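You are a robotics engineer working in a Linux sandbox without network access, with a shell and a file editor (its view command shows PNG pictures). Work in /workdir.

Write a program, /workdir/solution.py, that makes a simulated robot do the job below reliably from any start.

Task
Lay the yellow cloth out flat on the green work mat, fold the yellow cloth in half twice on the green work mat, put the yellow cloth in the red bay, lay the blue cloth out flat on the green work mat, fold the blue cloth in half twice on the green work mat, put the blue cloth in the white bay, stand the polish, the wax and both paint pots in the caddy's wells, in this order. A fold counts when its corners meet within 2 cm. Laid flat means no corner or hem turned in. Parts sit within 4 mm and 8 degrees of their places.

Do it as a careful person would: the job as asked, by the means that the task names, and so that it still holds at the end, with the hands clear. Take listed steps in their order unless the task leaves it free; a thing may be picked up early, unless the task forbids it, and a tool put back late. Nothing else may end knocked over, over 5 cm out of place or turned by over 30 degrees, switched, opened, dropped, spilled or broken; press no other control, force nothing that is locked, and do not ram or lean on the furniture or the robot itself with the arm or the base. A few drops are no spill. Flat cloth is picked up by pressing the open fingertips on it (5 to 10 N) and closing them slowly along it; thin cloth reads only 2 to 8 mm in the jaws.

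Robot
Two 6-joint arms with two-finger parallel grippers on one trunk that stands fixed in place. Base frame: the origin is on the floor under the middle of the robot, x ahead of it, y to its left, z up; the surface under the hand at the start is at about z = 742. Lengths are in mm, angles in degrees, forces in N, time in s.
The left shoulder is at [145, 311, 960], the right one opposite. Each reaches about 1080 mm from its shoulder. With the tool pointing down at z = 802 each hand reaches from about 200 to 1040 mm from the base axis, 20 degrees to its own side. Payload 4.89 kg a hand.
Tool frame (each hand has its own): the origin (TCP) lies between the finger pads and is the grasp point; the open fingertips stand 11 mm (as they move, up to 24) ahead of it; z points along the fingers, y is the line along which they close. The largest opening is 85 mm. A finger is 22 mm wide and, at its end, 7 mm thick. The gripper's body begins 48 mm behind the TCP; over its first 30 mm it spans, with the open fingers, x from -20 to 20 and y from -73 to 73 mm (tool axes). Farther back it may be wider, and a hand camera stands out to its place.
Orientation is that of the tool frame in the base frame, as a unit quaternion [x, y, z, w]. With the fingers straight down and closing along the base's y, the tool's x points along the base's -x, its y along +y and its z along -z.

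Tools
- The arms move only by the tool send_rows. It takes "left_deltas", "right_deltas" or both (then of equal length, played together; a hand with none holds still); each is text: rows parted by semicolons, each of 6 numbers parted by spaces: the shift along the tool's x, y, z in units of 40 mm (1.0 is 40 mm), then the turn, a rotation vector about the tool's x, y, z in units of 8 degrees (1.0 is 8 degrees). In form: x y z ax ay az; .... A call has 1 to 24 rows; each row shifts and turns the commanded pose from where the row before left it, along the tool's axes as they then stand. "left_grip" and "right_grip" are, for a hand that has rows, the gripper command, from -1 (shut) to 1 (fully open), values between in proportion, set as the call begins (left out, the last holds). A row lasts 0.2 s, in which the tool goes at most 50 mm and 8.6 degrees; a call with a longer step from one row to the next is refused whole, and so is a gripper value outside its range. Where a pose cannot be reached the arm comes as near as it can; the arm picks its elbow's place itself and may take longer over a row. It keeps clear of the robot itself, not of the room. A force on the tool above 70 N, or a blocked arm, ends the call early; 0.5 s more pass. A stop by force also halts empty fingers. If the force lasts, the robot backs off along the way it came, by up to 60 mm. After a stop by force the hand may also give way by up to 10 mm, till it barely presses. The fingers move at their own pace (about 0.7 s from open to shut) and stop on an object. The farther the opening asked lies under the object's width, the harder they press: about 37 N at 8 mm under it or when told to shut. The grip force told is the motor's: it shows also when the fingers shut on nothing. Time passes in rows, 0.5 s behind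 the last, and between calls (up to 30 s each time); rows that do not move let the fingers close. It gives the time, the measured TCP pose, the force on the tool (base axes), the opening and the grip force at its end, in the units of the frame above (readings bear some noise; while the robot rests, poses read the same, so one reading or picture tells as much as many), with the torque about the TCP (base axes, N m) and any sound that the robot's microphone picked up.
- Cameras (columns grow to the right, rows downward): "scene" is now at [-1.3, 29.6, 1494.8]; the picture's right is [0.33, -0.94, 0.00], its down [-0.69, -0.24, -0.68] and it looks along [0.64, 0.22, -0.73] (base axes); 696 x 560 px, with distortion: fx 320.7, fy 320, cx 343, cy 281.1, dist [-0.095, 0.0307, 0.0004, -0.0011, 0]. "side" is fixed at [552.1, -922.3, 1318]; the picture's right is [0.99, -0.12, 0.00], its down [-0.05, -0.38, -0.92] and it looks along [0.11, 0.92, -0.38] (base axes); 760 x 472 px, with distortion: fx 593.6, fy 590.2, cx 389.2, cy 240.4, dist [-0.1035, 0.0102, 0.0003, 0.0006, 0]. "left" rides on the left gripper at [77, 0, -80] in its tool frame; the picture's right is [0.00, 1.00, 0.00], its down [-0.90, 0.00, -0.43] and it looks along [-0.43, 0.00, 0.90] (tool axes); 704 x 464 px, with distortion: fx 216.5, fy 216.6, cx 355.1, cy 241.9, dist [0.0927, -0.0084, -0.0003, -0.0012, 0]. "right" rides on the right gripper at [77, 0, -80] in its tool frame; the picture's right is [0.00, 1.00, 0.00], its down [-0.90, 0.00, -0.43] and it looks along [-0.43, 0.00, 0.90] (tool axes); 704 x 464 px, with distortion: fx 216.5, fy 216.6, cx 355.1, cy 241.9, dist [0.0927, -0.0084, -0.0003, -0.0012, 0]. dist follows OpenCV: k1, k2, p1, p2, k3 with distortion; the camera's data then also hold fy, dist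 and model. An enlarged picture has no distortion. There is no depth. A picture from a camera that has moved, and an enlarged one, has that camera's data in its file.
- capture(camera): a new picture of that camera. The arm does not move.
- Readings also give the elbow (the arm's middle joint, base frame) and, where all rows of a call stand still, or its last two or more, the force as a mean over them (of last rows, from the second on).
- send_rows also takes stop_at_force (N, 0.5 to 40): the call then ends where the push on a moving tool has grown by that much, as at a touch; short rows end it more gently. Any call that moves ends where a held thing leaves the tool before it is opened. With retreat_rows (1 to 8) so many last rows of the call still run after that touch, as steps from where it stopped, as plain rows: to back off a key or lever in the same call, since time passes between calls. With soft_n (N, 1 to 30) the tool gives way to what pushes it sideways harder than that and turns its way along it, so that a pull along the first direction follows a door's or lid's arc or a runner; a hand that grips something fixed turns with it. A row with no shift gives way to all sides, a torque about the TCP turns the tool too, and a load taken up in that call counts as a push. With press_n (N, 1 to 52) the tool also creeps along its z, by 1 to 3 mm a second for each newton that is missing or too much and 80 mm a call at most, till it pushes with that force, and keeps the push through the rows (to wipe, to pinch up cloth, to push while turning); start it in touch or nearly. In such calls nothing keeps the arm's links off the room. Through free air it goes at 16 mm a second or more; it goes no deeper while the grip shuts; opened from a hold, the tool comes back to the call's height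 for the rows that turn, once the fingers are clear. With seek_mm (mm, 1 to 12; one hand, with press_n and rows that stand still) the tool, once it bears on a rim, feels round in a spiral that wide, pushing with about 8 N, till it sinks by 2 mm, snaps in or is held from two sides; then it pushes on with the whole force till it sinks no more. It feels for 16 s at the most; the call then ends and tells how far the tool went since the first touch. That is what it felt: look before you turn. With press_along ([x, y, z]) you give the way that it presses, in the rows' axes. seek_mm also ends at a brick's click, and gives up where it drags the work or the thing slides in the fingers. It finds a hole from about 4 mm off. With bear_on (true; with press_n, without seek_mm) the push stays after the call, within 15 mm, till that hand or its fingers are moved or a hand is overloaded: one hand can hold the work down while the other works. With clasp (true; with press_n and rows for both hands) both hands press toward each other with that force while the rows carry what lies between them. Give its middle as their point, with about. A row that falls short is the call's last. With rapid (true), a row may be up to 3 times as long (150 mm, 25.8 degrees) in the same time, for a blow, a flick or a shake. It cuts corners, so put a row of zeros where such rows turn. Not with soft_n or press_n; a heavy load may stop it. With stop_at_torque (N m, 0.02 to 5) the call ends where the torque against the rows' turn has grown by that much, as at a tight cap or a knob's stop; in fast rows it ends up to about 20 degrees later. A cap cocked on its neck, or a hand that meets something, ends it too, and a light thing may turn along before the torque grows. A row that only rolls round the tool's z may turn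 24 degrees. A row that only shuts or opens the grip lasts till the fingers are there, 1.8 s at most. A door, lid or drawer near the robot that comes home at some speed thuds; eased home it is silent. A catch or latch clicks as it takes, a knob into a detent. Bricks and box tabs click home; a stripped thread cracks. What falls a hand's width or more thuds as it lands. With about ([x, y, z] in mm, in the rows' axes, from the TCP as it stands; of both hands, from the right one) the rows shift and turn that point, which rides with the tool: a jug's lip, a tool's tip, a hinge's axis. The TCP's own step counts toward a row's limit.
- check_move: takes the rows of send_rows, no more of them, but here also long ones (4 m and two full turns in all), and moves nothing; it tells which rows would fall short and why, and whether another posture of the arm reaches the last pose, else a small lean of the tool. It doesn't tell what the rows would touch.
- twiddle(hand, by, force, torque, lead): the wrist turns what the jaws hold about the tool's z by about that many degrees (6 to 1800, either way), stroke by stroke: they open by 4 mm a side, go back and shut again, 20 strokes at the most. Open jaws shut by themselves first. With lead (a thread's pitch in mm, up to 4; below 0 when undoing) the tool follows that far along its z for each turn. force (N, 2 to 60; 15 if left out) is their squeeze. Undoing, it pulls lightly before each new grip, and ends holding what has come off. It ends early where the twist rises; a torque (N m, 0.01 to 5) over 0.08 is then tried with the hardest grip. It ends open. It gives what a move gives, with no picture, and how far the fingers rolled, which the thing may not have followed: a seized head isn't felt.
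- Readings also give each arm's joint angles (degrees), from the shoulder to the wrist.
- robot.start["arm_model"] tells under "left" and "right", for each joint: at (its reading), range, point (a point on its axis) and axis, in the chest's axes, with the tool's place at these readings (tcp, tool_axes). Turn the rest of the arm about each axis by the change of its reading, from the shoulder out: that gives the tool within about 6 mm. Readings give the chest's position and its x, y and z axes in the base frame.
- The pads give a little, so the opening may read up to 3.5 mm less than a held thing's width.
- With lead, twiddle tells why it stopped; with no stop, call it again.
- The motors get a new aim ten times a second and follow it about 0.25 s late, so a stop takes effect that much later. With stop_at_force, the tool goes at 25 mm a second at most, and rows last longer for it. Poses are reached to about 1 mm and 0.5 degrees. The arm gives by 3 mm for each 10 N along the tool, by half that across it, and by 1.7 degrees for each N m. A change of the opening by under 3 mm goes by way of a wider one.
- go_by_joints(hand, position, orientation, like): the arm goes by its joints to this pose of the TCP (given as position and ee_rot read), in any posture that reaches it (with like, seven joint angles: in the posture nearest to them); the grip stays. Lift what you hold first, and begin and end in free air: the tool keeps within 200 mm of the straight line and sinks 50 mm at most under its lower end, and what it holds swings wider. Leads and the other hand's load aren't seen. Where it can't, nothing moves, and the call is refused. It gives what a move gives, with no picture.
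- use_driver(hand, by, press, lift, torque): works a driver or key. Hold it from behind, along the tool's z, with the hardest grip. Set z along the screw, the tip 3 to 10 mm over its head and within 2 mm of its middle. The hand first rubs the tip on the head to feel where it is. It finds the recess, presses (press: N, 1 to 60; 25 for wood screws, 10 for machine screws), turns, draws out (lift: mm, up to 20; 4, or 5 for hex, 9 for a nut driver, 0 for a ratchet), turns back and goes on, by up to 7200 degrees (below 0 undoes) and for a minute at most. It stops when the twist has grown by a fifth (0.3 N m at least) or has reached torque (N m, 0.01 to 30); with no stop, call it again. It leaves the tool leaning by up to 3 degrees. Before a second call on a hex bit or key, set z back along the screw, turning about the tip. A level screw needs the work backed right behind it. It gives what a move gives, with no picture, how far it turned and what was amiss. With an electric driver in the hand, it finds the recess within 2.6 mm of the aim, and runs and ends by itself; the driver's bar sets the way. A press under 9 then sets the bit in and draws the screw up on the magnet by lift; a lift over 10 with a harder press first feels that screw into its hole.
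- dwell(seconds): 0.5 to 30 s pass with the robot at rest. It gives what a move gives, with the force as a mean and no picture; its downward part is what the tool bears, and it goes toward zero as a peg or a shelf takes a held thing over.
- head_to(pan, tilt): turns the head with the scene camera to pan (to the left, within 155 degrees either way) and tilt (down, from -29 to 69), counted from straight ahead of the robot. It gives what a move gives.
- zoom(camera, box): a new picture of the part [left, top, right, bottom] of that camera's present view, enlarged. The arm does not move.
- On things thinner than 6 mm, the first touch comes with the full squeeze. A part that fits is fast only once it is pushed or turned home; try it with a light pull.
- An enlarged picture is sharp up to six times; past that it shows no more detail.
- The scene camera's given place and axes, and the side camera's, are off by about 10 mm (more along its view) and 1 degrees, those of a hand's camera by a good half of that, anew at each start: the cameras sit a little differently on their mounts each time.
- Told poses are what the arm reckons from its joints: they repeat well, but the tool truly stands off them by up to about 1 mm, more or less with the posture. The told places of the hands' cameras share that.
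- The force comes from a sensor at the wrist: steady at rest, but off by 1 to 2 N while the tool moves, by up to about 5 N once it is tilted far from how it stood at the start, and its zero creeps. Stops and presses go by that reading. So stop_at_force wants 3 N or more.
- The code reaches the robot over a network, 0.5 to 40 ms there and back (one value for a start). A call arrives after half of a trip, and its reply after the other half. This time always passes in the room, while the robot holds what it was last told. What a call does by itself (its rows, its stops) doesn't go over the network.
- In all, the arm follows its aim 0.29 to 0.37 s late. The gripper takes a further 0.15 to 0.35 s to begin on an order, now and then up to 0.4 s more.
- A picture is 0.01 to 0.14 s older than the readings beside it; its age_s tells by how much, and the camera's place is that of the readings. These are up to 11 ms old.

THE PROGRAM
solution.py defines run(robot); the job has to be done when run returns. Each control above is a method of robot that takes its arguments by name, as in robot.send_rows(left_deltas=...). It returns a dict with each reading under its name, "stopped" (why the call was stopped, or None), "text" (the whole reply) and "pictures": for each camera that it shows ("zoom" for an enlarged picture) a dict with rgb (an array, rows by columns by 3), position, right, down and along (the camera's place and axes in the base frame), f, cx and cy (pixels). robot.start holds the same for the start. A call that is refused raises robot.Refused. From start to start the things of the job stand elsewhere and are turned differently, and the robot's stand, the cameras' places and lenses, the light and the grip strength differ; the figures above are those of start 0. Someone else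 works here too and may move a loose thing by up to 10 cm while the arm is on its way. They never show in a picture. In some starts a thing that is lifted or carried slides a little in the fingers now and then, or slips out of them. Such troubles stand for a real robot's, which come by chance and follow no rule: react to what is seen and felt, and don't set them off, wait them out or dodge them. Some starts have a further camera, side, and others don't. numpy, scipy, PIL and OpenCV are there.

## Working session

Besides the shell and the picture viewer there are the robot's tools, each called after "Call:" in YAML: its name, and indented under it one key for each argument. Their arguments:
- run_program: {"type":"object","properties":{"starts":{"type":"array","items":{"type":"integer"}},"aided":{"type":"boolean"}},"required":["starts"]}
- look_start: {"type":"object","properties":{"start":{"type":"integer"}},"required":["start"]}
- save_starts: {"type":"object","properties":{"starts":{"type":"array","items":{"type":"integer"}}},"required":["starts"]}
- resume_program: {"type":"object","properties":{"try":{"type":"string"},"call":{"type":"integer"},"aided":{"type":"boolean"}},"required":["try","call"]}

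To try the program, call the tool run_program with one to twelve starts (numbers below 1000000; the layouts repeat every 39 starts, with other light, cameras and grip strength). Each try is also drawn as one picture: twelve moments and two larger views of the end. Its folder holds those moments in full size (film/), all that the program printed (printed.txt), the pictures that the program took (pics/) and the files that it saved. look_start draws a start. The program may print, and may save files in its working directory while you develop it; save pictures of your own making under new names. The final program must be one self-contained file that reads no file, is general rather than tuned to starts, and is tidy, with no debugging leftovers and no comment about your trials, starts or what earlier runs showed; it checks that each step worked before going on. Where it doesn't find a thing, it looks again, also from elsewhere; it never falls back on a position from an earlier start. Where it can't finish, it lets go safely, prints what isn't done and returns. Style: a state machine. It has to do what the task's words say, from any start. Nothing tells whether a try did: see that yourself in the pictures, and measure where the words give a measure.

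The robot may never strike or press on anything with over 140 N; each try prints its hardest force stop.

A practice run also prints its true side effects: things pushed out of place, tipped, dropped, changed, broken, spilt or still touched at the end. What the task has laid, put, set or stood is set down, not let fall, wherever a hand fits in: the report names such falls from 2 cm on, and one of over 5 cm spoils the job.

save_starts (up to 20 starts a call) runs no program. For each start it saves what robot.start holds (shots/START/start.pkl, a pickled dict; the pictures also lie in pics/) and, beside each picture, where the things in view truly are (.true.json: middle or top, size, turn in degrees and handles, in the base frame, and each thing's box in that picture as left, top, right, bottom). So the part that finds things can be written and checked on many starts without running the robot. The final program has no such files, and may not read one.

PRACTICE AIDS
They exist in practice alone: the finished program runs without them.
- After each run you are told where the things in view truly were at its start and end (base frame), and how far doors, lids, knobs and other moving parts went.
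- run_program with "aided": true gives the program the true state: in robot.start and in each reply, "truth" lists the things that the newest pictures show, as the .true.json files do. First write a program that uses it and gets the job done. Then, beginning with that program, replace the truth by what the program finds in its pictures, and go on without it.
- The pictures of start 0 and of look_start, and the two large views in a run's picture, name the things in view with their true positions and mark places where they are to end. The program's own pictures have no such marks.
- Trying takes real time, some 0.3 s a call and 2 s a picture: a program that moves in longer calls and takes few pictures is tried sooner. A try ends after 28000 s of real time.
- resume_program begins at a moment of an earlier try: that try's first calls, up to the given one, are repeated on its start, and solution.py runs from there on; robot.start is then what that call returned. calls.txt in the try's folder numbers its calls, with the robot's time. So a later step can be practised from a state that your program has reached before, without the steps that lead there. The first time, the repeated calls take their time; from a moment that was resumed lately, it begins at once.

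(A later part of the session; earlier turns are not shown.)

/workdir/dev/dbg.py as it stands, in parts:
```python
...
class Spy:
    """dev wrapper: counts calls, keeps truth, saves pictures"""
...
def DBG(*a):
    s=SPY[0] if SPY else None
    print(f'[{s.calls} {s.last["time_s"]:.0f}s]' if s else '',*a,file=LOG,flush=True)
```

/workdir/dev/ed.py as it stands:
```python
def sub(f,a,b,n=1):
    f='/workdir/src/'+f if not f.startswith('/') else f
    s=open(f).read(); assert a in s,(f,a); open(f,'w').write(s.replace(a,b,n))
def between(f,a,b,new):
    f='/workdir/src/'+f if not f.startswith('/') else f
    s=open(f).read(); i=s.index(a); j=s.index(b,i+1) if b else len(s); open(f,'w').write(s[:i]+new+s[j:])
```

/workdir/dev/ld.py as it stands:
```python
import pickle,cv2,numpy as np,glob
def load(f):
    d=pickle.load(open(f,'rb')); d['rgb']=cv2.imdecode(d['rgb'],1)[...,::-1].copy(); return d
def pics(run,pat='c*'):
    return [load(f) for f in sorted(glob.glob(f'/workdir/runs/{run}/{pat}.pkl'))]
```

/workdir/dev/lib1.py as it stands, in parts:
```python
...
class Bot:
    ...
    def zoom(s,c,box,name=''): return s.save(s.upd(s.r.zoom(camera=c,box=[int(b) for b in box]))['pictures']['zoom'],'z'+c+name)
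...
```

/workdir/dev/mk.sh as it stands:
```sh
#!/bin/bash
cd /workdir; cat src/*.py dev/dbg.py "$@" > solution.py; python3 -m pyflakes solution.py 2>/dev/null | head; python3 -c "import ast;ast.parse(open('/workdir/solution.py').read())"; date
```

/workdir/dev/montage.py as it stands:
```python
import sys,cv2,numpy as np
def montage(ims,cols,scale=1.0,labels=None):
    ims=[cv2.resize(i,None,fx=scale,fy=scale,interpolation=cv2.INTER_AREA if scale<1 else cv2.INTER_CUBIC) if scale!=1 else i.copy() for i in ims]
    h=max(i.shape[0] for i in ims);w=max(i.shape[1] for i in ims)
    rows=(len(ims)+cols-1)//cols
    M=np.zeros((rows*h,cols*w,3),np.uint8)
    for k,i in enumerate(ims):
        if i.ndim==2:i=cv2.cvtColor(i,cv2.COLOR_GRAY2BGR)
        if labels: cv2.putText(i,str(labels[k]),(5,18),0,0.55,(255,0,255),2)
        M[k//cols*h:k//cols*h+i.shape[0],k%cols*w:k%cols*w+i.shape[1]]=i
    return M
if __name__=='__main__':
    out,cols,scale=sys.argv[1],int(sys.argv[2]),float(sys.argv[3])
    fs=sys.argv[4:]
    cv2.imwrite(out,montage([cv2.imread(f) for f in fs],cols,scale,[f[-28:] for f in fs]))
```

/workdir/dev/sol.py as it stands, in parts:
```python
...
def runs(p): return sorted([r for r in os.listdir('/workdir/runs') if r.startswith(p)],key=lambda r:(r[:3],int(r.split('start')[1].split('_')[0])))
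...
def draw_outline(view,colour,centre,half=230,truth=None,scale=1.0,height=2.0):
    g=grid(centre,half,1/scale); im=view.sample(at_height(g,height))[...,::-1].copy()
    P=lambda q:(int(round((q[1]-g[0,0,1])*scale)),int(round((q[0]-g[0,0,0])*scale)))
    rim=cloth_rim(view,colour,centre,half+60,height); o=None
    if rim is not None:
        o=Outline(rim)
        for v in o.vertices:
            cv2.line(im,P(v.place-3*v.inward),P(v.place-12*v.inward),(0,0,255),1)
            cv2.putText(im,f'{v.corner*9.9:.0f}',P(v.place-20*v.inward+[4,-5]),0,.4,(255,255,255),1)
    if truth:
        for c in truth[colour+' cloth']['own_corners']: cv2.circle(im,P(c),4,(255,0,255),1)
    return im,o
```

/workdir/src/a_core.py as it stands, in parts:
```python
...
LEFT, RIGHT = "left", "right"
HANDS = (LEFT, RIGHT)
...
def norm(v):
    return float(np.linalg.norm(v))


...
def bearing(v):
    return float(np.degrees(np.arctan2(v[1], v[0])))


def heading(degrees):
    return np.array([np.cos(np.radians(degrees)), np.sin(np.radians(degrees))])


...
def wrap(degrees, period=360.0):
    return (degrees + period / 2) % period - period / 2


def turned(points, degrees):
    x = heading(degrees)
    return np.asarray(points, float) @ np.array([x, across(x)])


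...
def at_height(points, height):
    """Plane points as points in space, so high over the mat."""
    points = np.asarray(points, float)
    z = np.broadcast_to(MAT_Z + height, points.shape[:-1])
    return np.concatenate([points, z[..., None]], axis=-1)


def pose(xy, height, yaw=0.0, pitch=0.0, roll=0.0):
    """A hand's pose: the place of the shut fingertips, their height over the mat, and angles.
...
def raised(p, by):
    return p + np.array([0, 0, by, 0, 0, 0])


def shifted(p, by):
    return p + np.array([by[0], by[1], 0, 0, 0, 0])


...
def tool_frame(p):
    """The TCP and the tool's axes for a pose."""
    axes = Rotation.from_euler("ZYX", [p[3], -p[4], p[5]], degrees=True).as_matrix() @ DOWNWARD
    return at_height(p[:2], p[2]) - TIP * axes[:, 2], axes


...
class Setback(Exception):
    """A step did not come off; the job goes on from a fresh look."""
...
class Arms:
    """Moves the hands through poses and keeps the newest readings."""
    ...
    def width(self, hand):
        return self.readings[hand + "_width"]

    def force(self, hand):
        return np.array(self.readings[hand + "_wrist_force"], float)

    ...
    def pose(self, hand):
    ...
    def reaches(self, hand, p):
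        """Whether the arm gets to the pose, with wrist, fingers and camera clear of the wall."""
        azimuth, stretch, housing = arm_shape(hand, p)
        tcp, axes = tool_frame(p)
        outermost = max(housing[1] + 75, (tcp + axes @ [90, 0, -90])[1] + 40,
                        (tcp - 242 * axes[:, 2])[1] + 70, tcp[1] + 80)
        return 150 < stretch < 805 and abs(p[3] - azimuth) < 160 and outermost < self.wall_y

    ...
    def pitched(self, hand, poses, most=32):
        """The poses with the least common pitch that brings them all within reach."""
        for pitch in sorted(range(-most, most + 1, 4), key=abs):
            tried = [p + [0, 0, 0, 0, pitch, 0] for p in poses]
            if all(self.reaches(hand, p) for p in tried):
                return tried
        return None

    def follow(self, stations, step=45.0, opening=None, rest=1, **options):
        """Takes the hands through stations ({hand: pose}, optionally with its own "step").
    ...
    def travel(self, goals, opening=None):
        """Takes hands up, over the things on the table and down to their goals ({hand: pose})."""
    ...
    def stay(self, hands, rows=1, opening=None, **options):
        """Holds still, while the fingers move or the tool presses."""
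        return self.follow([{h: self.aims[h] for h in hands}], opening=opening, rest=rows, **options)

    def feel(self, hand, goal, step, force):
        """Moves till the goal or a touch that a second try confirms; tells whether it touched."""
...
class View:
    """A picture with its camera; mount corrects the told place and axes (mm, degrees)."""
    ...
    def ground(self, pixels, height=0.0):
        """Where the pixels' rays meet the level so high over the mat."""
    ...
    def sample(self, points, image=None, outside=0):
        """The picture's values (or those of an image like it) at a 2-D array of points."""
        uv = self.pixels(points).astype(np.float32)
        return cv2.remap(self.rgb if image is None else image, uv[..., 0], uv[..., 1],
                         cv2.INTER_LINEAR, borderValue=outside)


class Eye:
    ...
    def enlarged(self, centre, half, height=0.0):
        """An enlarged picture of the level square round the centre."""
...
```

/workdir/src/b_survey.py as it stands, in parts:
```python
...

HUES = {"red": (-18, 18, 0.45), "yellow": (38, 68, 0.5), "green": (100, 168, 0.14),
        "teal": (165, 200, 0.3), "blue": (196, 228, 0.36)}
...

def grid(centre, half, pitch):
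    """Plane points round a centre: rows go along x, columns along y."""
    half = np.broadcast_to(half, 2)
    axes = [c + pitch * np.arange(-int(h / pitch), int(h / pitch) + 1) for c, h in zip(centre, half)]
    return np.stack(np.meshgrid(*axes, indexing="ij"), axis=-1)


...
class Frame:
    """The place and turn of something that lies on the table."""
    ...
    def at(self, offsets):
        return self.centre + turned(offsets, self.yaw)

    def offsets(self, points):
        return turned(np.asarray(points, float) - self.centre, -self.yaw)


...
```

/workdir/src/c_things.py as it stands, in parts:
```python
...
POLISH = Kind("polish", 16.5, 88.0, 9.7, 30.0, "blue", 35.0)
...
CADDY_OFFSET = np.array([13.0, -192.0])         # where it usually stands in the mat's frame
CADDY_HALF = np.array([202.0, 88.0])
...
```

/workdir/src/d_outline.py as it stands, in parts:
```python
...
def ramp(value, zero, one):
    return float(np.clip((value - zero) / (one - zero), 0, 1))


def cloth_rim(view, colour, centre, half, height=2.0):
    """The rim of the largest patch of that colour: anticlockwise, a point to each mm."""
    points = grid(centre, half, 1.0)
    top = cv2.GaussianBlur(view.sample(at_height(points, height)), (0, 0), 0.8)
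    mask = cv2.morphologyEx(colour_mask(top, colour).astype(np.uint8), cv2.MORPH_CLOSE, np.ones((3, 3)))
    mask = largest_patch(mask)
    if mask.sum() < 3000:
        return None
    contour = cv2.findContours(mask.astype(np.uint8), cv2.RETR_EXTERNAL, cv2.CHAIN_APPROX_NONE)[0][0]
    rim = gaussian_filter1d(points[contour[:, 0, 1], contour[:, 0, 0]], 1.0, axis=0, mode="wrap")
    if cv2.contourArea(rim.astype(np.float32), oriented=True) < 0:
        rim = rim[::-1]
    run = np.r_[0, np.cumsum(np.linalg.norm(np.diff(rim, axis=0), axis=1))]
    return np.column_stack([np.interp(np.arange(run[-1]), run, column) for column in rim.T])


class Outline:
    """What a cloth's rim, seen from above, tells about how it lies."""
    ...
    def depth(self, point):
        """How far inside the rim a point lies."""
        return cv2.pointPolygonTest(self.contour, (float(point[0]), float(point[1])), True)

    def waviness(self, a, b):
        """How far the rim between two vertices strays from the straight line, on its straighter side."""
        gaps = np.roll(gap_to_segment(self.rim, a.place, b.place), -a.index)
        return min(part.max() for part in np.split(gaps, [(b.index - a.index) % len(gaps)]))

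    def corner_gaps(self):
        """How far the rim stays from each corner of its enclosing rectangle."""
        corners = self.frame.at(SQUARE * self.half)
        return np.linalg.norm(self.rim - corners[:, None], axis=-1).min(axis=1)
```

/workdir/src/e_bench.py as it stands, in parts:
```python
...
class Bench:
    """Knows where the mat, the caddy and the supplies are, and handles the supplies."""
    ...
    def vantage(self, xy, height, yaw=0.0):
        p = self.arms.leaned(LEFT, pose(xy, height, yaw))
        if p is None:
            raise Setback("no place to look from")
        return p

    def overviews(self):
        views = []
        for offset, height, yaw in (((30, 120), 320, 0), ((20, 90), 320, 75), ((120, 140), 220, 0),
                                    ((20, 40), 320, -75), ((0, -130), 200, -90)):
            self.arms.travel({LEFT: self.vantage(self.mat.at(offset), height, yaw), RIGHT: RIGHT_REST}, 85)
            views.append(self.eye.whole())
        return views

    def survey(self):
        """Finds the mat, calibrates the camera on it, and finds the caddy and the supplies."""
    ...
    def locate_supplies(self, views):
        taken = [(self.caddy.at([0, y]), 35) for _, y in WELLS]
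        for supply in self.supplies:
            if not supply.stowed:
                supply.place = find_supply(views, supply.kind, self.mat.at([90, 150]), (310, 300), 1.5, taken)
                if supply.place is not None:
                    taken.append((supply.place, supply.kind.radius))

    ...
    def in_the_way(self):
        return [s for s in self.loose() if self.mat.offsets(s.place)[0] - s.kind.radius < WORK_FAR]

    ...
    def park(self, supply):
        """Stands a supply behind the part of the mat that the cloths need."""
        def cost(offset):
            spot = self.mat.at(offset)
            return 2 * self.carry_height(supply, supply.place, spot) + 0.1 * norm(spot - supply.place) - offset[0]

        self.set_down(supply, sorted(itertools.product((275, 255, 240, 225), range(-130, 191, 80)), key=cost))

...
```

View /tmp/m.png

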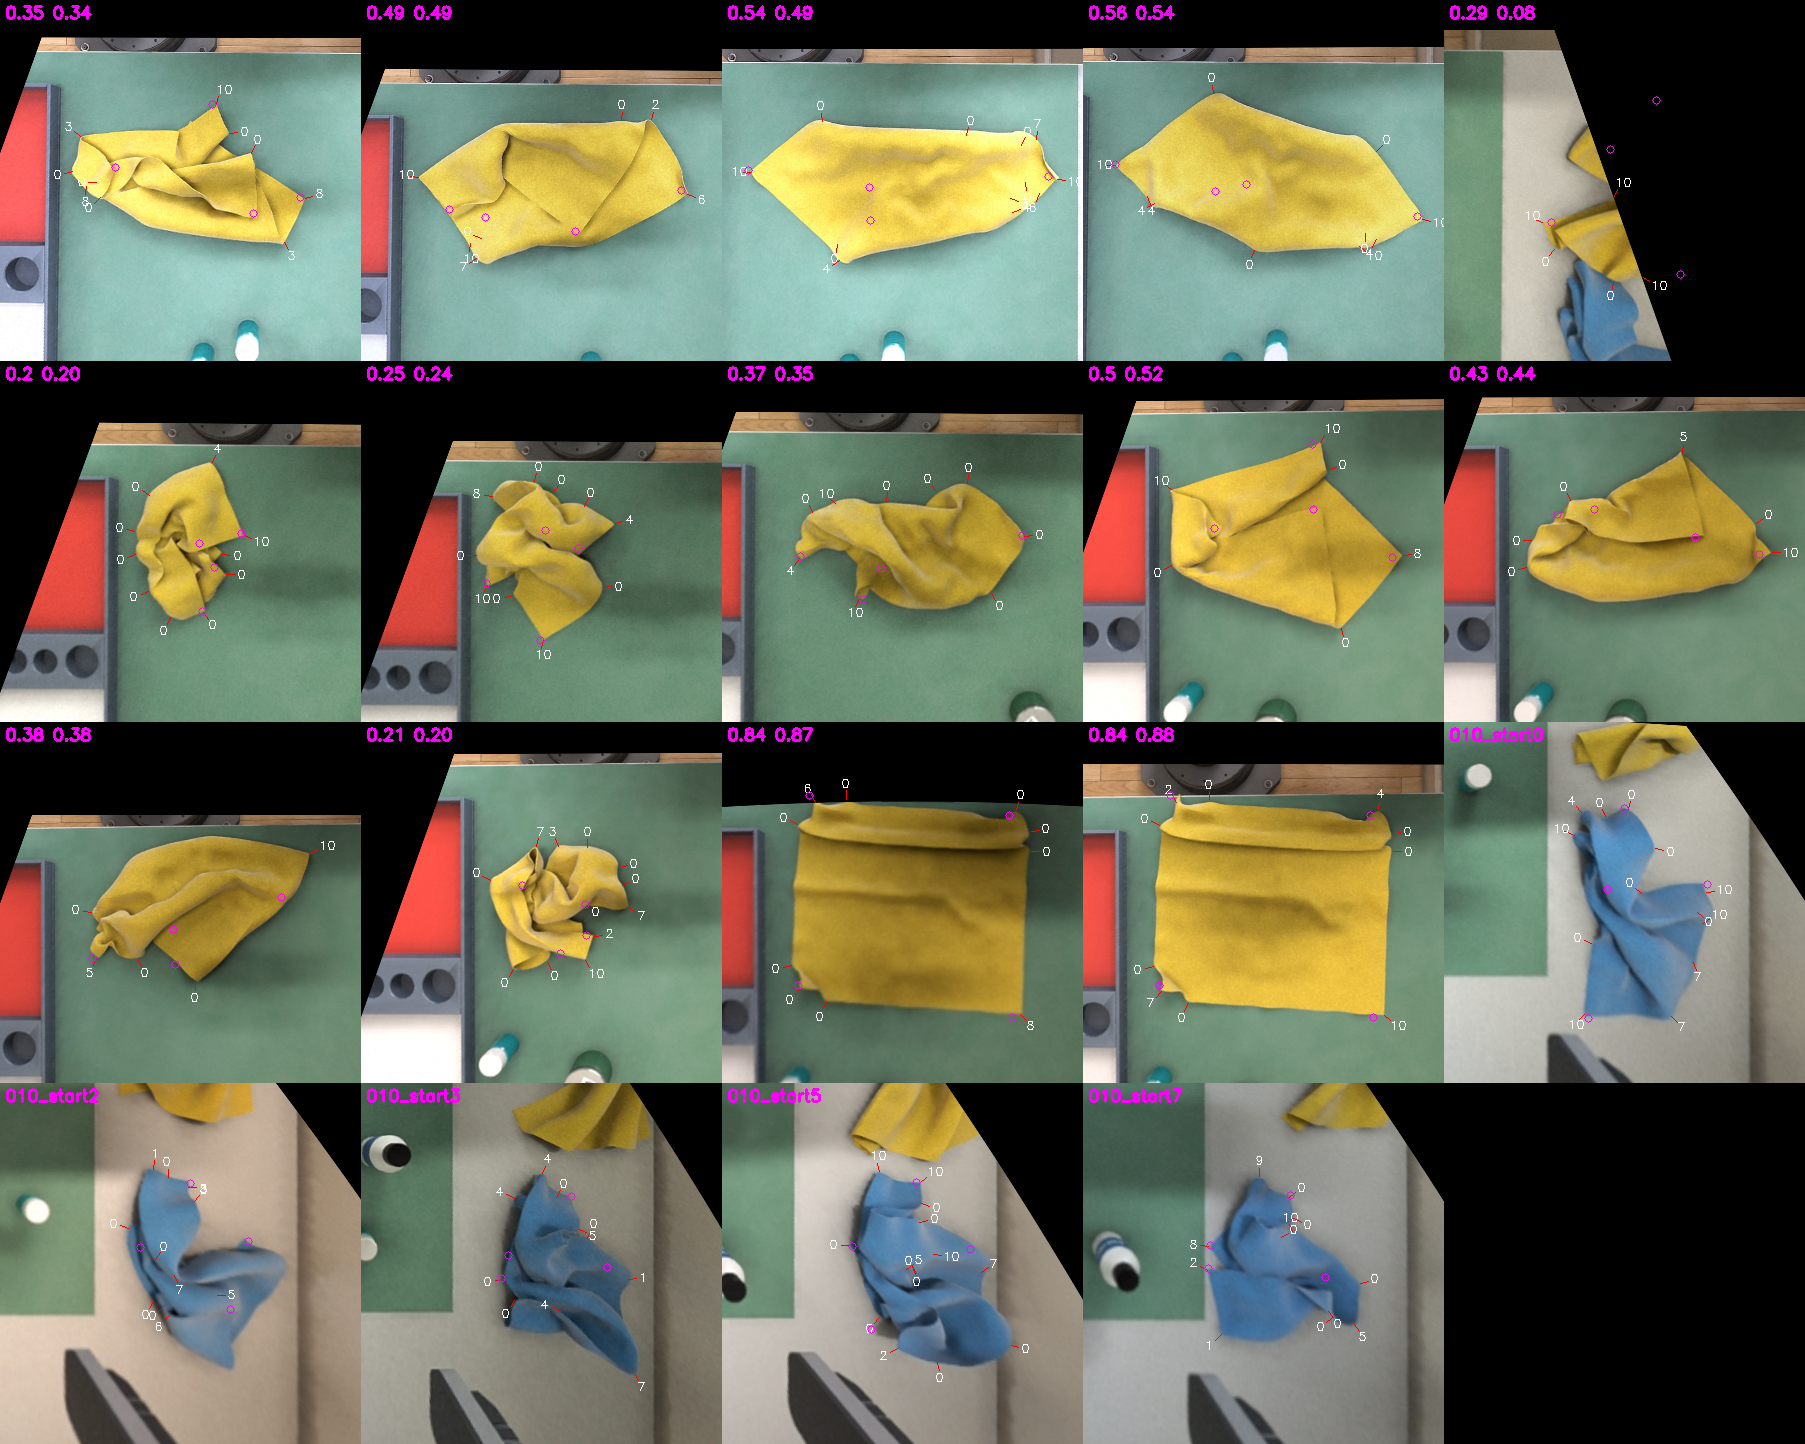

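```bash
cd /workdir && python3 - <<'E'
exec(open('/workdir/dev/sol.py').read())
C=pickle.load(open('/tmp/cal.pkl','rb'))
R=[]
for r in runs('010'):
    for d in pics(r,'c*left')[1:5:3]:
        v=View(d,C[r][0]); m=C[r][1]
        med=lambda o,h,z=0:np.median(v.sample(at_height(grid(m+o,h,2),z)).reshape(-1,3),axis=0)
        mat=med([60,100],100); tab=med([290,100],30); cad=med([35,-170],(3,40),20)
        bl=med(np.array(d['truth']['blue cloth']['centre'][:2])-m,25,15)
        R.append(np.r_[mat/tab*tab[1]/mat[1],cad/mat,bl/mat,tab/mat])
R=np.array(R); np.set_printoptions(precision=2); print(R.mean(0)); print(R.std(0))
nom=R.mean(0)[:3]
for k in (3,6,9):
    h=cv2.cvtColor((R[None,:,k:k+3]*nom).astype(np.float32),cv2.COLOR_RGB2HSV)[0]; print(h.min(0),h.max(0))
E
```

```text
[0.74 1.   0.86 1.13 0.93 1.24 0.82 0.87 1.32 2.02 1.49 1.72]
[0.01 0.   0.01 0.11 0.09 0.12 0.08 0.08 0.12 0.12 0.09 0.11]
[214.13   0.19   0.9 ] [219.32   0.25   1.29]
[207.7    0.42   0.95] [212.05   0.51   1.34]
[0.2  0.   1.35] [348.84   0.02   1.69]
```

```bash
cd /workdir && python3 - <<'E'
exec(open('/workdir/dev/ed.py').read())
between('b_survey.py','HUES = {','def grid(','''HUES = {"red": (-18, 18, 0.45), "yellow": (38, 80, 0.5), "green": (100, 168, 0.14),
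        "teal": (165, 200, 0.3), "blue": (184, 228, 0.34)}       # from, to, least saturation
MAT_COLOUR = np.array([0.74, 1.0, 0.86])


def colour_mask(rgb, colour, strictness=1.0):
    hue, saturation, value = cv2.split(cv2.cvtColor(rgb.astype(np.float32), cv2.COLOR_RGB2HSV))
    low, high, least = HUES[colour]
    return ((hue - low) % 360 < high - low) & (saturation > least * strictness) & (value > 25)


def balanced(rgb):
    """The picture without its colour cast, judged by the mat."""
    mat = rgb[colour_mask(rgb, "green")]
    if len(mat) < 2000:
        return rgb.astype(np.float32)
    seen = np.median(mat, axis=0)
    return (rgb * (MAT_COLOUR * seen[1] / seen)).astype(np.float32)


''')
between('d_outline.py','def cloth_rim','    mask = largest','''def cloth_rim(view, colour, centre, half, caddy, height=2.0):
    """The rim of the largest patch of that colour: anticlockwise, a point to each mm."""
    points = grid(centre, half, 1.0)
    top = cv2.GaussianBlur(view.sample(at_height(points, height), balanced(view.rgb)), (0, 0), 0.8)
    over_caddy = (np.abs(caddy.offsets(points)) < CADDY_HALF + 12).all(axis=-1)
    mask = colour_mask(top, colour, np.where(over_caddy, 1.0, 0.55)).astype(np.uint8)
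    mask = cv2.morphologyEx(cv2.medianBlur(mask, 3), cv2.MORPH_CLOSE, np.ones((3, 3)))
''')
sub('/workdir/dev/sol.py','cloth_rim(view,colour,centre,half+60,height)',"cloth_rim(view,colour,centre,half+60,Frame(np.add(truth['green work mat']['top'][:2],CADDY_OFFSET)),height)")
E
cat > src/f_cloth.py <<'E'


# ---------------------------------------------------------------- handling a cloth

LANE_Y = 60.0                   # the middle of the strip of the mat on which cloths are laid
OUTWARD = {LEFT: 1, RIGHT: -1}
Bite = namedtuple("Bite", "place inward")


class Cloth:
    """Spreads, folds and puts away the cloth of one colour."""

    def __init__(self, bench, colour):
        self.bench, self.arms, self.colour = bench, bench.arms, colour
        self.outline = None
        self.random = np.random.default_rng(0)

    def look(self, offset=(-50, 100), half=235, height=400):
        """Takes the outline from above, with the hands clear of the cloth."""
        bench, centre = self.bench, self.bench.mat.at(offset)
        poses = [pose(centre + [60, 0], h) for h in range(height, height - 101, -20)]
        above = next((p for p in poses if self.arms.reaches(LEFT, p)), None)
        above = bench.vantage(poses[-1][:2], poses[-1][2]) if above is None else above
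        self.arms.travel({LEFT: above, RIGHT: pose(bench.mat.at([-170, -260]), 260, 60)}, 85)
        rim = cloth_rim(bench.eye.enlarged(centre, half), self.colour, centre, half + 100, bench.caddy)
        self.outline = None if rim is None else Outline(rim)
        return self.outline

    def pinch_pose(self, hand, bite, natural):
        """The pose to pinch a bite with a yaw near the natural one, and what speaks against it."""
        ideal = natural + wrap(bearing(bite.inward) + 90 - natural, 180)
        choices = []
        for turn in range(-45, 46, 15):
            ends = self.arms.pitched(hand, [pose(bite.place, h, ideal + turn) for h in (0, 60)])
            if ends is not None:
                heel = np.clip(ends[0][4], -8, 8) * heading(ideal + turn)
                choices.append(((turn / 60) ** 2 + (ends[0][4] / 50) ** 2, shifted(ends[0], heel)))
        return min(choices, key=lambda choice: choice[0], default=(np.inf, None))

    def pinch(self, poses, opening=34.0, force=7.0):
        """Presses the open fingertips on the cloth and closes them along it."""
        arms = self.arms
        arms.travel({h: raised(p, 60) for h, p in poses.items()}, opening)
        arms.follow([{h: raised(p, 8 + 0.2 * abs(p[4])) for h, p in poses.items()}], step=20)
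        arms.stay(poses, 5, press_n=force)
        DBG('   press', *[(arms.pose(h)[2].round(1), arms.force(h)) for h in poses])
        arms.stay(poses, 4, opening=0, press_n=force)
        DBG('   shut', *[(arms.width(h), arms.force(h)) for h in poses])
        if min(arms.width(h) for h in poses) < 0.4:
            raise Setback("the fingers missed the cloth")

    def let_go(self, hands, opening=30.0):
        arms = self.arms
        arms.stay(hands, 3, opening=opening)
        arms.follow([{h: arms.aims[h] - np.r_[50 * tool_frame(arms.aims[h])[1][:, 2], 0, 0, 0]
                      for h in hands}], step=20, rest=0)

    def station(self, poses, step):
        """A station for Arms.follow, with the tools leaning where reach needs it."""
        leaned = {h: self.arms.leaned(h, p) for h, p in poses.items()}
        return {**{h: poses[h] if p is None else p for h, p in leaned.items()}, "step": step}

    def trail(self, grip):
        """Lifts the cloth by one point till it hangs, and trails it out across the mat."""
        mat, yaw = self.bench.mat, -90.0 if grip[3] < 30 else 90.0
        self.pinch({LEFT: grip})
        start = mat.at([-70, -80])
        way = [(grip[:2] + 0.15 * (start - grip[:2]) - [30, 0], 120, grip[3], 25),
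               (grip[:2] + 0.4 * (start - grip[:2]) - [30, 0], 370, grip[3], 35),
               (start + [0, 30], 370, yaw, 20), (start, 370, yaw, 8)]
        way += [(mat.at([-70, y]), h, yaw, 22) for y, h in ((-50, 335), (30, 290), (130, 205), (260, 50), (290, 20))]
        self.arms.follow([self.station({LEFT: pose(xy, h, turn)}, step) for xy, h, turn, step in way])
        self.let_go([LEFT])

    def choose_point(self, prefer):
        """The best pinch for one hand: at a likely corner, far along the preferred direction."""
        choices = []
        for vertex in self.outline.vertices:
            cost, grip = self.pinch_pose(LEFT, Bite(vertex.place + 13 * vertex.inward, vertex.inward), 0)
            if grip is not None and self.outline.depth(vertex.place + 28 * vertex.inward) > 6:
                choices.append((vertex.corner + vertex.place @ prefer / 100 - cost
                                + self.random.normal(0, 0.1), grip))
        return max(choices, key=lambda choice: choice[0])[1] if choices else None

    def choose_pair(self):
        """The best pinches for both hands: at two likely corners, at best the ends of one hem."""
        choices = []
        for right, left in itertools.permutations(self.outline.vertices, 2):
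            span, turn = norm(left.place - right.place), wrap(bearing(left.place - right.place) - 90)
            if span < 135 or not -80 < turn < 100:
                continue
            costs, grips = zip(*(self.pinch_pose(h, Bite(v.place + 13 * v.inward, v.inward), turn - 90 * OUTWARD[h])
                                 for h, v in ((LEFT, left), (RIGHT, right))))
            hem = ramp(self.outline.waviness(left, right), 25, 10) * ramp(abs(span - 240), 45, 20)
            merit = ((left.corner + right.corner) * (1 + 0.5 * hem) + 0.7 * hem + min(span, 260) / 200
                     - 2 * left.corner * right.corner * ramp(span, 255, 275) - sum(costs)
                     - (turn / 150) ** 2 + self.random.normal(0, 0.1))
            if np.isfinite(merit):
                choices.append((merit, dict(zip(HANDS, grips))))
        return max(choices, key=lambda choice: choice[0])[1] if choices else None

    def abreast(self, x, height, span, trailing=0.0, y=LANE_Y):
        """Both hands side by side over the lane, leaning apart, the fingertips trailing."""
        mat = self.bench.mat
        return {h: pose(mat.at([x, y + OUTWARD[h] * span / 2]), height, mat.yaw - 90 * OUTWARD[h],
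                        SPLAY[h], -trailing * OUTWARD[h]) for h in HANDS}

    def spread(self, grips):
        """Lifts the cloth by two points, draws it taut between them and lays it along the lane."""
        arms, mat = self.arms, self.bench.mat
        end = next((x for x in range(140, 40, -10)
                    if all(arms.reaches(h, p) for h, p in self.abreast(x, 60, 220, TRAILING).items())), 40)
        start = end - 350
        self.pinch(grips)
        line = grips[LEFT][:2] - grips[RIGHT][:2]
        middle = grips[RIGHT][:2] + line / 2
        span, turn = norm(line) - 8, wrap(bearing(line) - 90 - mat.yaw)
        aloft, stations = self.abreast(start + 40, 290, span), []
        for share, height in ((0, 40), (0.1, 120), (0.25, 200), (0.5, 270), (0.75, 290), (1, 290)):
            centre = middle + share * (mat.at([start + 40, LANE_Y]) - middle)
            reach = heading(mat.yaw + 90 + (1 - share) * turn) * span / 2
            stations.append(self.station({h: np.r_[centre + OUTWARD[h] * reach, height,
                                                   grips[h][3:] + share * (aloft[h][3:] - grips[h][3:])]
                                          for h in HANDS}, 28))
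        arms.follow(stations, rest=2)
        DBG('   aloft', span, *[(arms.width(h), arms.force(h), arms.pose(h) - stations[-1][h]) for h in HANDS])
        arms.feel(RIGHT, shifted(arms.aims[RIGHT], turned([0, span - 335], mat.yaw)), 4, 3.5)
        span = norm(arms.pose(LEFT)[:2] - arms.pose(RIGHT)[:2]) - 5
        DBG('   taut', span, *[(arms.width(h), arms.force(h)) for h in HANDS])
        y = max(LANE_Y, span / 2 - 60)
        way = ((0, 290, 0, 15), (20, 250, 0, 15), (70, 215, 0.1, 18), (170, 135, 0.5, 22),
               (290, 35, 1, 22), (350, RELEASE, 1, 15))
        arms.follow([self.station(self.abreast(start + x, height, span, share * TRAILING, y), step)
                     for x, height, share, step in way])
        DBG('   laid', end, *[(arms.width(h), arms.force(h), arms.pose(h)) for h in HANDS])
        self.let_go(HANDS)


SPLAY = {LEFT: 15.0, RIGHT: 25.0}
TRAILING = 30.0
RELEASE = 18.0
E
cat > dev/e8.py <<'E'
def safe_release(A):
    hs=[h for h in HANDS if A.pose(h)[2]<330 and A.width(h)<60]
    if hs: A.stay(hs,3,opening=max(A.width(h) for h in hs)+22)
def park_all(S,A,B):
    fails=0
    while fails<5:
        try:
            if any(s.place is None and not s.stowed for s in B.supplies): B.locate_supplies(B.overviews()); DBG('relocated',[s.place for s in B.supplies])
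            todo=sorted(B.in_the_way(),key=lambda s:(s.kind is not POLISH,-s.place[0]))
            if not todo: break
            B.park(todo[0])
        except Setback as e:
            fails+=1; DBG('SETBACK',e,A.pose(LEFT),A.width(LEFT)); A.stay([LEFT],2,opening=min(85,A.width(LEFT)+15))
def run(robot):
    S=Spy(robot); A=Arms(S); B=Bench(A)
    B.survey(); park_all(S,A,B)
    pickle.dump((B.eye.mount,B.mat.centre,B.mat.yaw,B.caddy.centre,B.caddy.yaw,[s.place for s in B.supplies]),open('state.pk','wb'))
    C=Cloth(B,'yellow'); n=0
    for it in range(9):
        try:
            S.tag='look'
            o=C.look() if it else None
            if o is None or B.mat.offsets(o.frame.centre)[1]>300:
                o=C.look((-60,340),190,300); g=C.choose_point(np.array([0,-1.])); DBG('fetch',g); C.trail(g); continue
            DBG('LOOK',round(o.open,2),S.truth['yellow cloth']['lies_open'],S.truth['yellow cloth']['top_z'],o.half,o.corner_gaps())
            if o.open>0.93: break
            g=C.choose_pair()
            if g is None: g=C.choose_point(np.array([0,-1.])); DBG('trail',g); C.trail(g)
            else: DBG('spread',g[LEFT],g[RIGHT]); C.spread(g)
        except Setback as e:
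            DBG('SETBACK',e,*[(A.pose(h),A.width(h)) for h in HANDS]); safe_release(A)
E
dev/mk.sh dev/e8.py
```

```text
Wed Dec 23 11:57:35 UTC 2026
```

Call:
run_program:
  starts: [3,7,12,2]
  aided: true

```text
start 3: the program ran to its end; ended at 301 s after 168 calls; force stops 0; side effects: pk caddy on the floor; picture: runs/013_start3/film.png
truly, at the start (base frame, mm): yellow cloth middle [577.0, 703.0, 756.0], its own corners [[480.0, 740.0, 741.0], [544.0, 689.0, 741.0], [641.0, 622.0, 741.0], [671.0, 777.0, 742.0]], 30% lying open; green work mat top [640.0, 245.0, 742.0], turned -90.0 degrees; red bay top [539.0, 53.0, 746.0], turned -90.0 degrees; blue cloth middle [812.0, 651.0, 760.0], its own corners [[738.0, 684.0, 742.0], [803.0, 614.0, 740.0], [829.0, 606.0, 799.0], [817.0, 724.0, 741.0]], 25% lying open; white bay top [767.0, 53.0, 746.0], turned -90.0 degrees; polish bottle middle [688.0, 466.0, 786.0], turned -144.0 degrees; wax tin middle [761.0, 314.0, 760.0], turned 63.0 degrees; paint pot middle [783.0, 449.0, 762.0], turned 24.0 degrees; paint pot middle [746.0, 232.0, 762.0], turned 134.0 degrees; polishing caddy middle [653.0, 53.0, 752.0], turned -90.0 degrees; instruction sheet middle [535.0, -200.0, 750.0], its own corners [[423.0, -138.0, 750.0], [438.0, -285.0, 750.0], [647.0, -263.0, 750.0], [632.0, -116.0, 750.0]], 100% lying open
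truly, at the end (base frame, mm): yellow cloth middle [579.0, 312.0, 744.0], its own corners [[697.0, 180.0, 743.0], [695.0, 408.0, 755.0], [468.0, 442.0, 743.0], [445.0, 195.0, 749.0]], 96% lying open; green work mat top [640.0, 245.0, 742.0], turned -90.0 degrees; red bay top [341.0, 132.0, 29.0], turned 69.0 degrees; blue cloth middle [817.0, 651.0, 756.0], its own corners [[728.0, 674.0, 743.0], [803.0, 614.0, 740.0], [886.0, 600.0, 742.0], [817.0, 724.0, 741.0]], 29% lying open; white bay top [130.0, 217.0, 47.0], turned 69.0 degrees; polish bottle middle [915.0, 434.0, 784.0], turned -144.0 degrees; wax tin middle [915.0, 275.0, 758.0], turned 62.0 degrees; paint pot middle [915.0, 354.0, 760.0], turned 24.0 degrees; paint pot middle [916.0, 194.0, 760.0], turned 134.0 degrees; instruction sheet middle [535.0, -200.0, 750.0], its own corners [[423.0, -138.0, 750.0], [438.0, -285.0, 750.0], [647.0, -263.0, 750.0], [632.0, -116.0, 750.0]], 100% lying open
truly, parts that move: parts scale tare button slides from 0 (shut) to 2 (open) mm: -0 at the start, -0 to -0 on the way, -0 at the end; desk lamp switch slides from 0 (shut) to 2 (open) mm: -0 at the start, -0 to -0 on the way, -0 at the end

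start 7: the program ran to its end; ended at 383 s after 190 calls; force stops 0; side effects: pk caddy tipped; pk caddy on the floor; pk yellow cloth is still touched; picture: runs/013_start7/film.png
truly, at the start (base frame, mm): yellow cloth middle [406.0, 541.0, 757.0], its own corners [[321.0, 556.0, 741.0], [392.0, 521.0, 741.0], [490.0, 490.0, 741.0], [453.0, 644.0, 746.0]], 28% lying open; green work mat top [490.0, 95.0, 742.0], turned -90.0 degrees; red bay top [389.0, -97.0, 746.0], turned -90.0 degrees; blue cloth middle [655.0, 469.0, 755.0], its own corners [[579.0, 499.0, 743.0], [635.0, 410.0, 741.0], [661.0, 408.0, 741.0], [671.0, 538.0, 741.0]], 26% lying open; white bay top [617.0, -97.0, 746.0], turned -90.0 degrees; polish bottle middle [636.0, 297.0, 786.0], turned -59.0 degrees; wax tin middle [720.0, 235.0, 760.0], turned -144.0 degrees; paint pot middle [545.0, 117.0, 762.0], turned -25.0 degrees; paint pot middle [468.0, 132.0, 762.0], turned 175.0 degrees; polishing caddy middle [503.0, -97.0, 752.0], turned -90.0 degrees
truly, at the end (base frame, mm): yellow cloth middle [467.0, 261.0, 747.0], its own corners [[628.0, 235.0, 759.0], [397.0, 216.0, 744.0], [375.0, 166.0, 743.0], [400.0, 232.0, 755.0]], 34% lying open; green work mat top [490.0, 95.0, 742.0], turned -90.0 degrees; blue cloth middle [655.0, 469.0, 755.0], its own corners [[579.0, 499.0, 743.0], [635.0, 410.0, 741.0], [661.0, 408.0, 741.0], [671.0, 538.0, 741.0]], 26% lying open; polish bottle middle [722.0, 47.0, 786.0], turned -62.0 degrees; wax tin middle [728.0, 234.0, 759.0], turned -146.0 degrees; paint pot middle [766.0, 127.0, 760.0], turned -25.0 degrees; paint pot middle [746.0, -33.0, 760.0], turned 175.0 degrees
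truly, parts that move: parts scale tare button slides from 0 (shut) to 2 (open) mm: -0 at the start, -0 to -0 on the way, -0 at the end; desk lamp switch slides from 0 (shut) to 2 (open) mm: -0 at the start, -0 to -0 on the way, -0 at the end

start 12: the program ran to its end; ended at 206 s after 110 calls; force stops 0; side effects: none; picture: runs/013_start12/film.png
truly, at the start (base frame, mm): yellow cloth middle [425.0, 711.0, 754.0], its own corners [[379.0, 789.0, 741.0], [395.0, 702.0, 741.0], [444.0, 616.0, 741.0], [548.0, 722.0, 744.0]], 32% lying open; green work mat top [490.0, 295.0, 742.0], turned -90.0 degrees; red bay top [389.0, 103.0, 746.0], turned -90.0 degrees; blue cloth middle [694.0, 679.0, 755.0], its own corners [[597.0, 716.0, 749.0], [680.0, 655.0, 741.0], [820.0, 611.0, 741.0], [679.0, 782.0, 745.0]], 38% lying open; white bay top [617.0, 103.0, 746.0], turned -90.0 degrees; polish bottle middle [427.0, 443.0, 786.0], turned 62.0 degrees; wax tin middle [425.0, 355.0, 760.0], turned 136.0 degrees; paint pot middle [649.0, 417.0, 762.0], turned -49.0 degrees; paint pot middle [522.0, 295.0, 762.0], turned -166.0 degrees; polishing caddy middle [503.0, 103.0, 752.0], turned -90.0 degrees; instruction sheet middle [385.0, -150.0, 750.0], its own corners [[273.0, -87.0, 750.0], [288.0, -235.0, 750.0], [497.0, -213.0, 750.0], [482.0, -66.0, 750.0]], 100% lying open
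truly, at the end (base frame, mm): yellow cloth middle [522.0, 366.0, 744.0], its own corners [[636.0, 227.0, 743.0], [636.0, 454.0, 752.0], [409.0, 505.0, 746.0], [392.0, 260.0, 743.0]], 94% lying open; green work mat top [490.0, 295.0, 742.0], turned -90.0 degrees; red bay top [389.0, 103.0, 746.0], turned -90.0 degrees; blue cloth middle [694.0, 679.0, 755.0], its own corners [[597.0, 716.0, 749.0], [680.0, 655.0, 741.0], [820.0, 611.0, 741.0], [679.0, 782.0, 745.0]], 38% lying open; white bay top [617.0, 103.0, 746.0], turned -90.0 degrees; polish bottle middle [765.0, 485.0, 784.0], turned 62.0 degrees; wax tin middle [766.0, 245.0, 758.0], turned 136.0 degrees; paint pot middle [766.0, 405.0, 760.0], turned -49.0 degrees; paint pot middle [766.0, 325.0, 760.0], turned -166.0 degrees; instruction sheet middle [385.0, -150.0, 750.0], its own corners [[273.0, -87.0, 750.0], [288.0, -235.0, 750.0], [497.0, -213.0, 750.0], [482.0, -66.0, 750.0]], 100% lying open; polishing caddy middle [503.0, 103.0, 752.0], turned -90.0 degrees
truly, parts that move: parts scale tare button slides from 0 (shut) to 2 (open) mm: -0 at the start, -0 to -0 on the way, -0 at the end

start 2: the program ran to its end; ended at 548 s after 318 calls; force stops 1, the hardest at 87 N; side effects: none; picture: runs/013_start2/film.png
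truly, at the start (base frame, mm): yellow cloth middle [447.0, 556.0, 754.0], its own corners [[368.0, 596.0, 741.0], [431.0, 541.0, 741.0], [522.0, 482.0, 741.0], [539.0, 631.0, 742.0]], 30% lying open; green work mat top [540.0, 145.0, 742.0], turned -90.0 degrees; red bay top [439.0, -47.0, 746.0], turned -90.0 degrees; blue cloth middle [707.0, 547.0, 755.0], its own corners [[618.0, 558.0, 743.0], [689.0, 502.0, 741.0], [758.0, 602.0, 753.0], [683.0, 623.0, 741.0]], 29% lying open; white bay top [667.0, -47.0, 746.0], turned -90.0 degrees; polish bottle middle [520.0, 132.0, 786.0], turned 3.0 degrees; wax tin middle [600.0, 162.0, 760.0], turned -168.0 degrees; paint pot middle [644.0, 379.0, 762.0], turned -17.0 degrees; paint pot middle [744.0, 216.0, 762.0], turned -172.0 degrees; polishing caddy middle [553.0, -47.0, 752.0], turned -90.0 degrees; instruction sheet middle [435.0, -300.0, 750.0], its own corners [[323.0, -237.0, 750.0], [338.0, -385.0, 750.0], [547.0, -363.0, 750.0], [532.0, -215.0, 750.0]], 100% lying open
truly, at the end (base frame, mm): yellow cloth middle [616.0, 240.0, 744.0], its own corners [[701.0, 89.0, 743.0], [475.0, 200.0, 743.0], [587.0, 406.0, 744.0], [708.0, 304.0, 762.0]], 69% lying open; green work mat top [540.0, 145.0, 742.0], turned -90.0 degrees; red bay top [536.0, 290.0, 747.0], turned -166.0 degrees; blue cloth middle [707.0, 547.0, 755.0], its own corners [[618.0, 558.0, 743.0], [689.0, 502.0, 741.0], [758.0, 602.0, 753.0], [683.0, 623.0, 741.0]], 29% lying open; white bay top [590.0, 68.0, 746.0], turned -166.0 degrees; polish bottle middle [815.0, 95.0, 784.0], turned 2.0 degrees; wax tin middle [815.0, 174.0, 758.0], turned -168.0 degrees; paint pot middle [816.0, 334.0, 760.0], turned -17.0 degrees; paint pot middle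 [817.0, 254.0, 760.0], turned -172.0 degrees; polishing caddy middle [563.0, 179.0, 753.0], turned -166.0 degrees; desk lamp middle [892.0, -289.0, 978.0], turned -69.0 degrees
truly, parts that move: parts scale tare button slides from 0 (shut) to 2 (open) mm: -0 at the start, -0 to -0 on the way, -0 at the end; desk lamp switch slides from 0 (shut) to 2 (open) mm: -0 at the start, -0 to -0 on the way, -0 at the end
```

```bash
cd /workdir; cat > dev/looks.py <<'E'
exec(open('/workdir/dev/sol.py').read())
# usage: looks.py prefix cols scale [first last]
ims=[];lab=[]
cols,scale=int(sys.argv[2]),float(sys.argv[3]); lo,hi=(int(sys.argv[4]),int(sys.argv[5])) if len(sys.argv)>4 else (0,9999)
for r in [r for p in sys.argv[1].split(',') for r in ([p] if os.path.isdir('/workdir/runs/'+p) else runs(p))]:
    st=pickle.load(open(f'/workdir/runs/{r}/state.pk','rb'))
    for f in sorted(glob.glob(f'/workdir/runs/{r}/c*zoom.pkl')):
        d=load(f); c=int(f[-13:-9])
        if not d['tag'].startswith('look') or not lo<=c<=hi: continue
        col='blue' if 'blue' in d['tag'] else 'yellow'; t=d['truth'].get(col+' cloth')
        T=d['truth'] if t else {'green work mat':{'top':list(st[1])},col+' cloth':{'own_corners':[]}}
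        v=View(d,st[0]); ctr=t['centre'][:2] if t else v.ground(v.size/2)
        if not t:
            rim=cloth_rim(v,col,ctr,330,Frame(st[3],st[4]))
            if rim is not None: ctr=(rim.max(0)+rim.min(0))/2
        im,o=draw_outline(v,col,ctr,int(os.environ.get('HALF',190)),T,scale)
        ims.append(im); lab.append(f"s{r.split('start')[1]} c{c} {t['lies_open'] if t else ''} {o and o.open or 0:.2f}")
cv2.imwrite('/tmp/m.png',montage(ims,cols,1,lab)); print(len(ims))
E
python3 dev/looks.py 013 7 0.7; grep -v '  e ' runs/013_start3/log.txt | cut -c1-220 | head -30; grep -h SETB runs/013*/log.txt | cut -c1-250
```

```text
30
[60 87s] fetch [647.1 633.8   0.  -23.6   0.    0. ]
[63 93s]    press (np.float64(-1.5), array([-0.6, -0.6,  5.6]))
[64 95s]    shut (0.0, array([ 0.7, -0.1,  6.6]))
[64 95s] SETBACK the fingers missed the cloth (array([647.5, 633.4,  -0.2, -23.4,   0.1,   0.1]), 0.0) (array([470.4, -16.1, 261.1,  59.7,  -0. ,   0.2]), 85.1)
[69 103s] fetch [650.2 629.3   0.   -9.4   0.    0. ]
[72 109s]    press (np.float64(-1.5), array([ 0.1, -0.6,  4.2]))
[73 110s]    shut (2.1, array([-0.4, -1.1,  7. ]))
[80 130s] LOOK 0.4 0.4 771.0 [ 57.3 167.1] [ 5.  79.3 42.8 17.6]
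[80 130s] spread [585.  550.1   0.  -15.2   0.    0. ] [587.  356.2   0.   50.4   8.    0. ]
[83 137s]    press (np.float64(0.2), array([-0.5,  0.1,  7.3])) (np.float64(2.3), array([1. , 0.7, 3.6]))
[84 143s]    shut (2.1, array([-0.5, -4.7, 11.1])) (6.4, array([0.3, 3. , 7.3]))
[85 145s] SETBACK stopped in row 4 (right hand): the held thing left the tool; the commanded pose is now the measured one (array([582.2, 545.6,  42.8, -16. ,  -0. ,   0.1]), 2.1) (array([585.9, 358.1,  41.1,  50.7,   8.1
[88 150s] LOOK 0.41 0.4 765.0 [ 60.7 166.9] [ 3.9 79.7 63.2 12.1]
[88 150s] spread [586.8 565.5   0.  -37.4   0.    0. ] [590.5 366.6   0.   58.7   8.    0. ]
[91 156s]    press (np.float64(-0.1), array([-1.1, -0.7,  9.5])) (np.float64(2.0), array([ 0.4, -0.3,  6.8]))
[92 158s]    shut (2.1, array([-0.1, -3.4,  7.6])) (2.1, array([0.5, 2.1, 5.8]))
[93 164s]    aloft 190.95372605168762 (2.1, array([ 0.1, -0.6, -0.2]), array([ 0.9, -1.3, -2.1,  0.1, -0.1, -0.2])) (2.1, array([ 2.4, -0.4,  2.1]), array([ 1.1, -0.7, -4. ,  0.1, -0.3, -0.1]))
[118 193s]    taut 210.28731266329441 (2.1, array([-0.3, -4.8, -0.1])) (2.1, array([2.4, 4.4, 2. ]))
[120 201s]    laid 40 (2.1, array([-0.5, -1.1,  1.6]), array([673.2, 323.3,   7.8, -88.5,  24.8, -31.1])) (2.1, array([ 1.1, -2.1,  1.7]), array([681. , 195.9,  20. ,  89.8,  26.6,  26.1]))
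[124 209s] LOOK 0.67 0.64 778.0 [113.8 108.8] [38.3 12.  28.4 23.7]
[124 209s] spread [666.3 336.6   0.  -43.1   0.    0. ] [695.2 180.    0.   62.3   0.    0. ]
[127 215s]    press (np.float64(0.1), array([-1. ,  0. ,  5.9])) (np.float64(0.3), array([0.1, 0. , 6.1]))
[128 217s]    shut (5.3, array([ 0.4, -1.7,  9.8])) (2.1, array([-0.6,  1.2,  7.1]))
[129 222s]    aloft 151.2308311510319 (2.1, array([ 0.6, -0.7, -0.2]), array([-0.4, -3.3, -4. ,  0.4, -0.2,  0.1])) (2.1, array([ 2.1, -0.2,  1.5]), array([ 0. , -0.7, -2.6, -0. , -0.3,  0.3]))
[146 246s]    taut 233.03374458108604 (2.1, array([-0.1, -5.9, -0.1])) (2.1, array([2.4, 4.5, 1.6]))
[148 254s]    laid 40 (2.1, array([ 0.1, -0.8,  1. ]), array([680.2, 376.8,  13.5, -89.7,  19.6, -29.9])) (2.1, array([ 2.1, -2.2,  0.7]), array([680.3, 184.2,  18.3,  89.7,  26.5,  26.4]))
[152 261s] LOOK 0.83 0.8 767.0 [123.8 122.1] [15.6 29.5 30.2  7.8]
[152 261s] spread [ 461.5  357.7    0.  -121.8    0.     0. ] [510.  144.2   0.  153.8   0.    0. ]
[155 269s]    press (np.float64(0.2), array([ 0.2, -0.3,  2. ])) (np.float64(2.6), array([-1.8,  1.7,  7. ]))
[156 275s]    shut (2.1, array([ 1.3, -1.3,  1.6])) (14.7, array([ 0.1, -0.1,  4.4]))
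[134 222s] SETBACK the fingers missed the cloth (array([631.4, 177.9,   4. ,  -7.5,  -0. ,   0. ]), 1.6) (array([654.7,  50.2,  19.6,  20.9,   0.3,  -0.3]), 0.0)
[230 352s] SETBACK stopped in row 15 (left hand): the force on the tool passed its limit at 87 N (the readings are from after the stop) (hand on the other arm); the commanded pose is now the measured one (array([327. , 107.1, 288.9, -87.1,  52.7,  -1
[295 490s] SETBACK the fingers missed the cloth (array([ 675.9,  225. ,    2.4, -115.6,    0.1,    0.4]), 7.2) (array([685.6,  63. ,   4.5,  61.3,  -0.1,   0.1]), 0.0)
[302 506s] SETBACK the fingers missed the cloth (array([587.3, 275.8,   1.5,   2.5,   0.3,  -0.2]), 1.9) (array([684.1,  61.6,   2.5,  62.3,   0.2,   0. ]), 0.0)
[64 95s] SETBACK the fingers missed the cloth (array([647.5, 633.4,  -0.2, -23.4,   0.1,   0.1]), 0.0) (array([470.4, -16.1, 261.1,  59.7,  -0. ,   0.2]), 85.1)
[85 145s] SETBACK stopped in row 4 (right hand): the held thing left the tool; the commanded pose is now the measured one (array([582.2, 545.6,  42.8, -16. ,  -0. ,   0.1]), 2.1) (array([585.9, 358.1,  41.1,  50.7,   8.1,  -0. ]), 0.0)
[94 169s] SETBACK the fingers missed the cloth (array([ 527.3,  268.7,    1.8, -133.2,    0.3,    0.5]), 2.0) (array([432. ,  65.9,   1.4, 114.9,  -0.2,   0.1]), 0.0)
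[108 211s] SETBACK stopped in row 13 (right hand): the held thing left the tool; the commanded pose is now the measured one (array([297.1, 365.2, 257.8, -90.1,  15. ,  -0.6]), 1.7) (array([294.8,  37.3, 263.6,  89.7,  25.8,   1.2]), 0.0)
[115 225s] SETBACK the fingers missed the cloth (array([380.3, 419.6,   0.8, -31.3,   0.3,  -0. ]), 0.0) (array([315.4, 270.2,   1.9,  92.8,   0.2,  -0. ]), 0.0)
[182 362s] SETBACK the fingers missed the cloth (array([ 402.8,  299.4,    3. , -147.2,    0.1,   -0. ]), 2.0) (array([385.3, 169.3,   1.2, 135. ,  -0.3,  -0.4]), 0.0)
[189 381s] SETBACK the fingers missed the cloth (array([ 415.8,  299.8,    2.8, -150.1,   -0.1,    0. ]), 2.0) (array([384.8, 172.8,   1.3, 133.5,   0.1,  -0.2]), 0.0)
```

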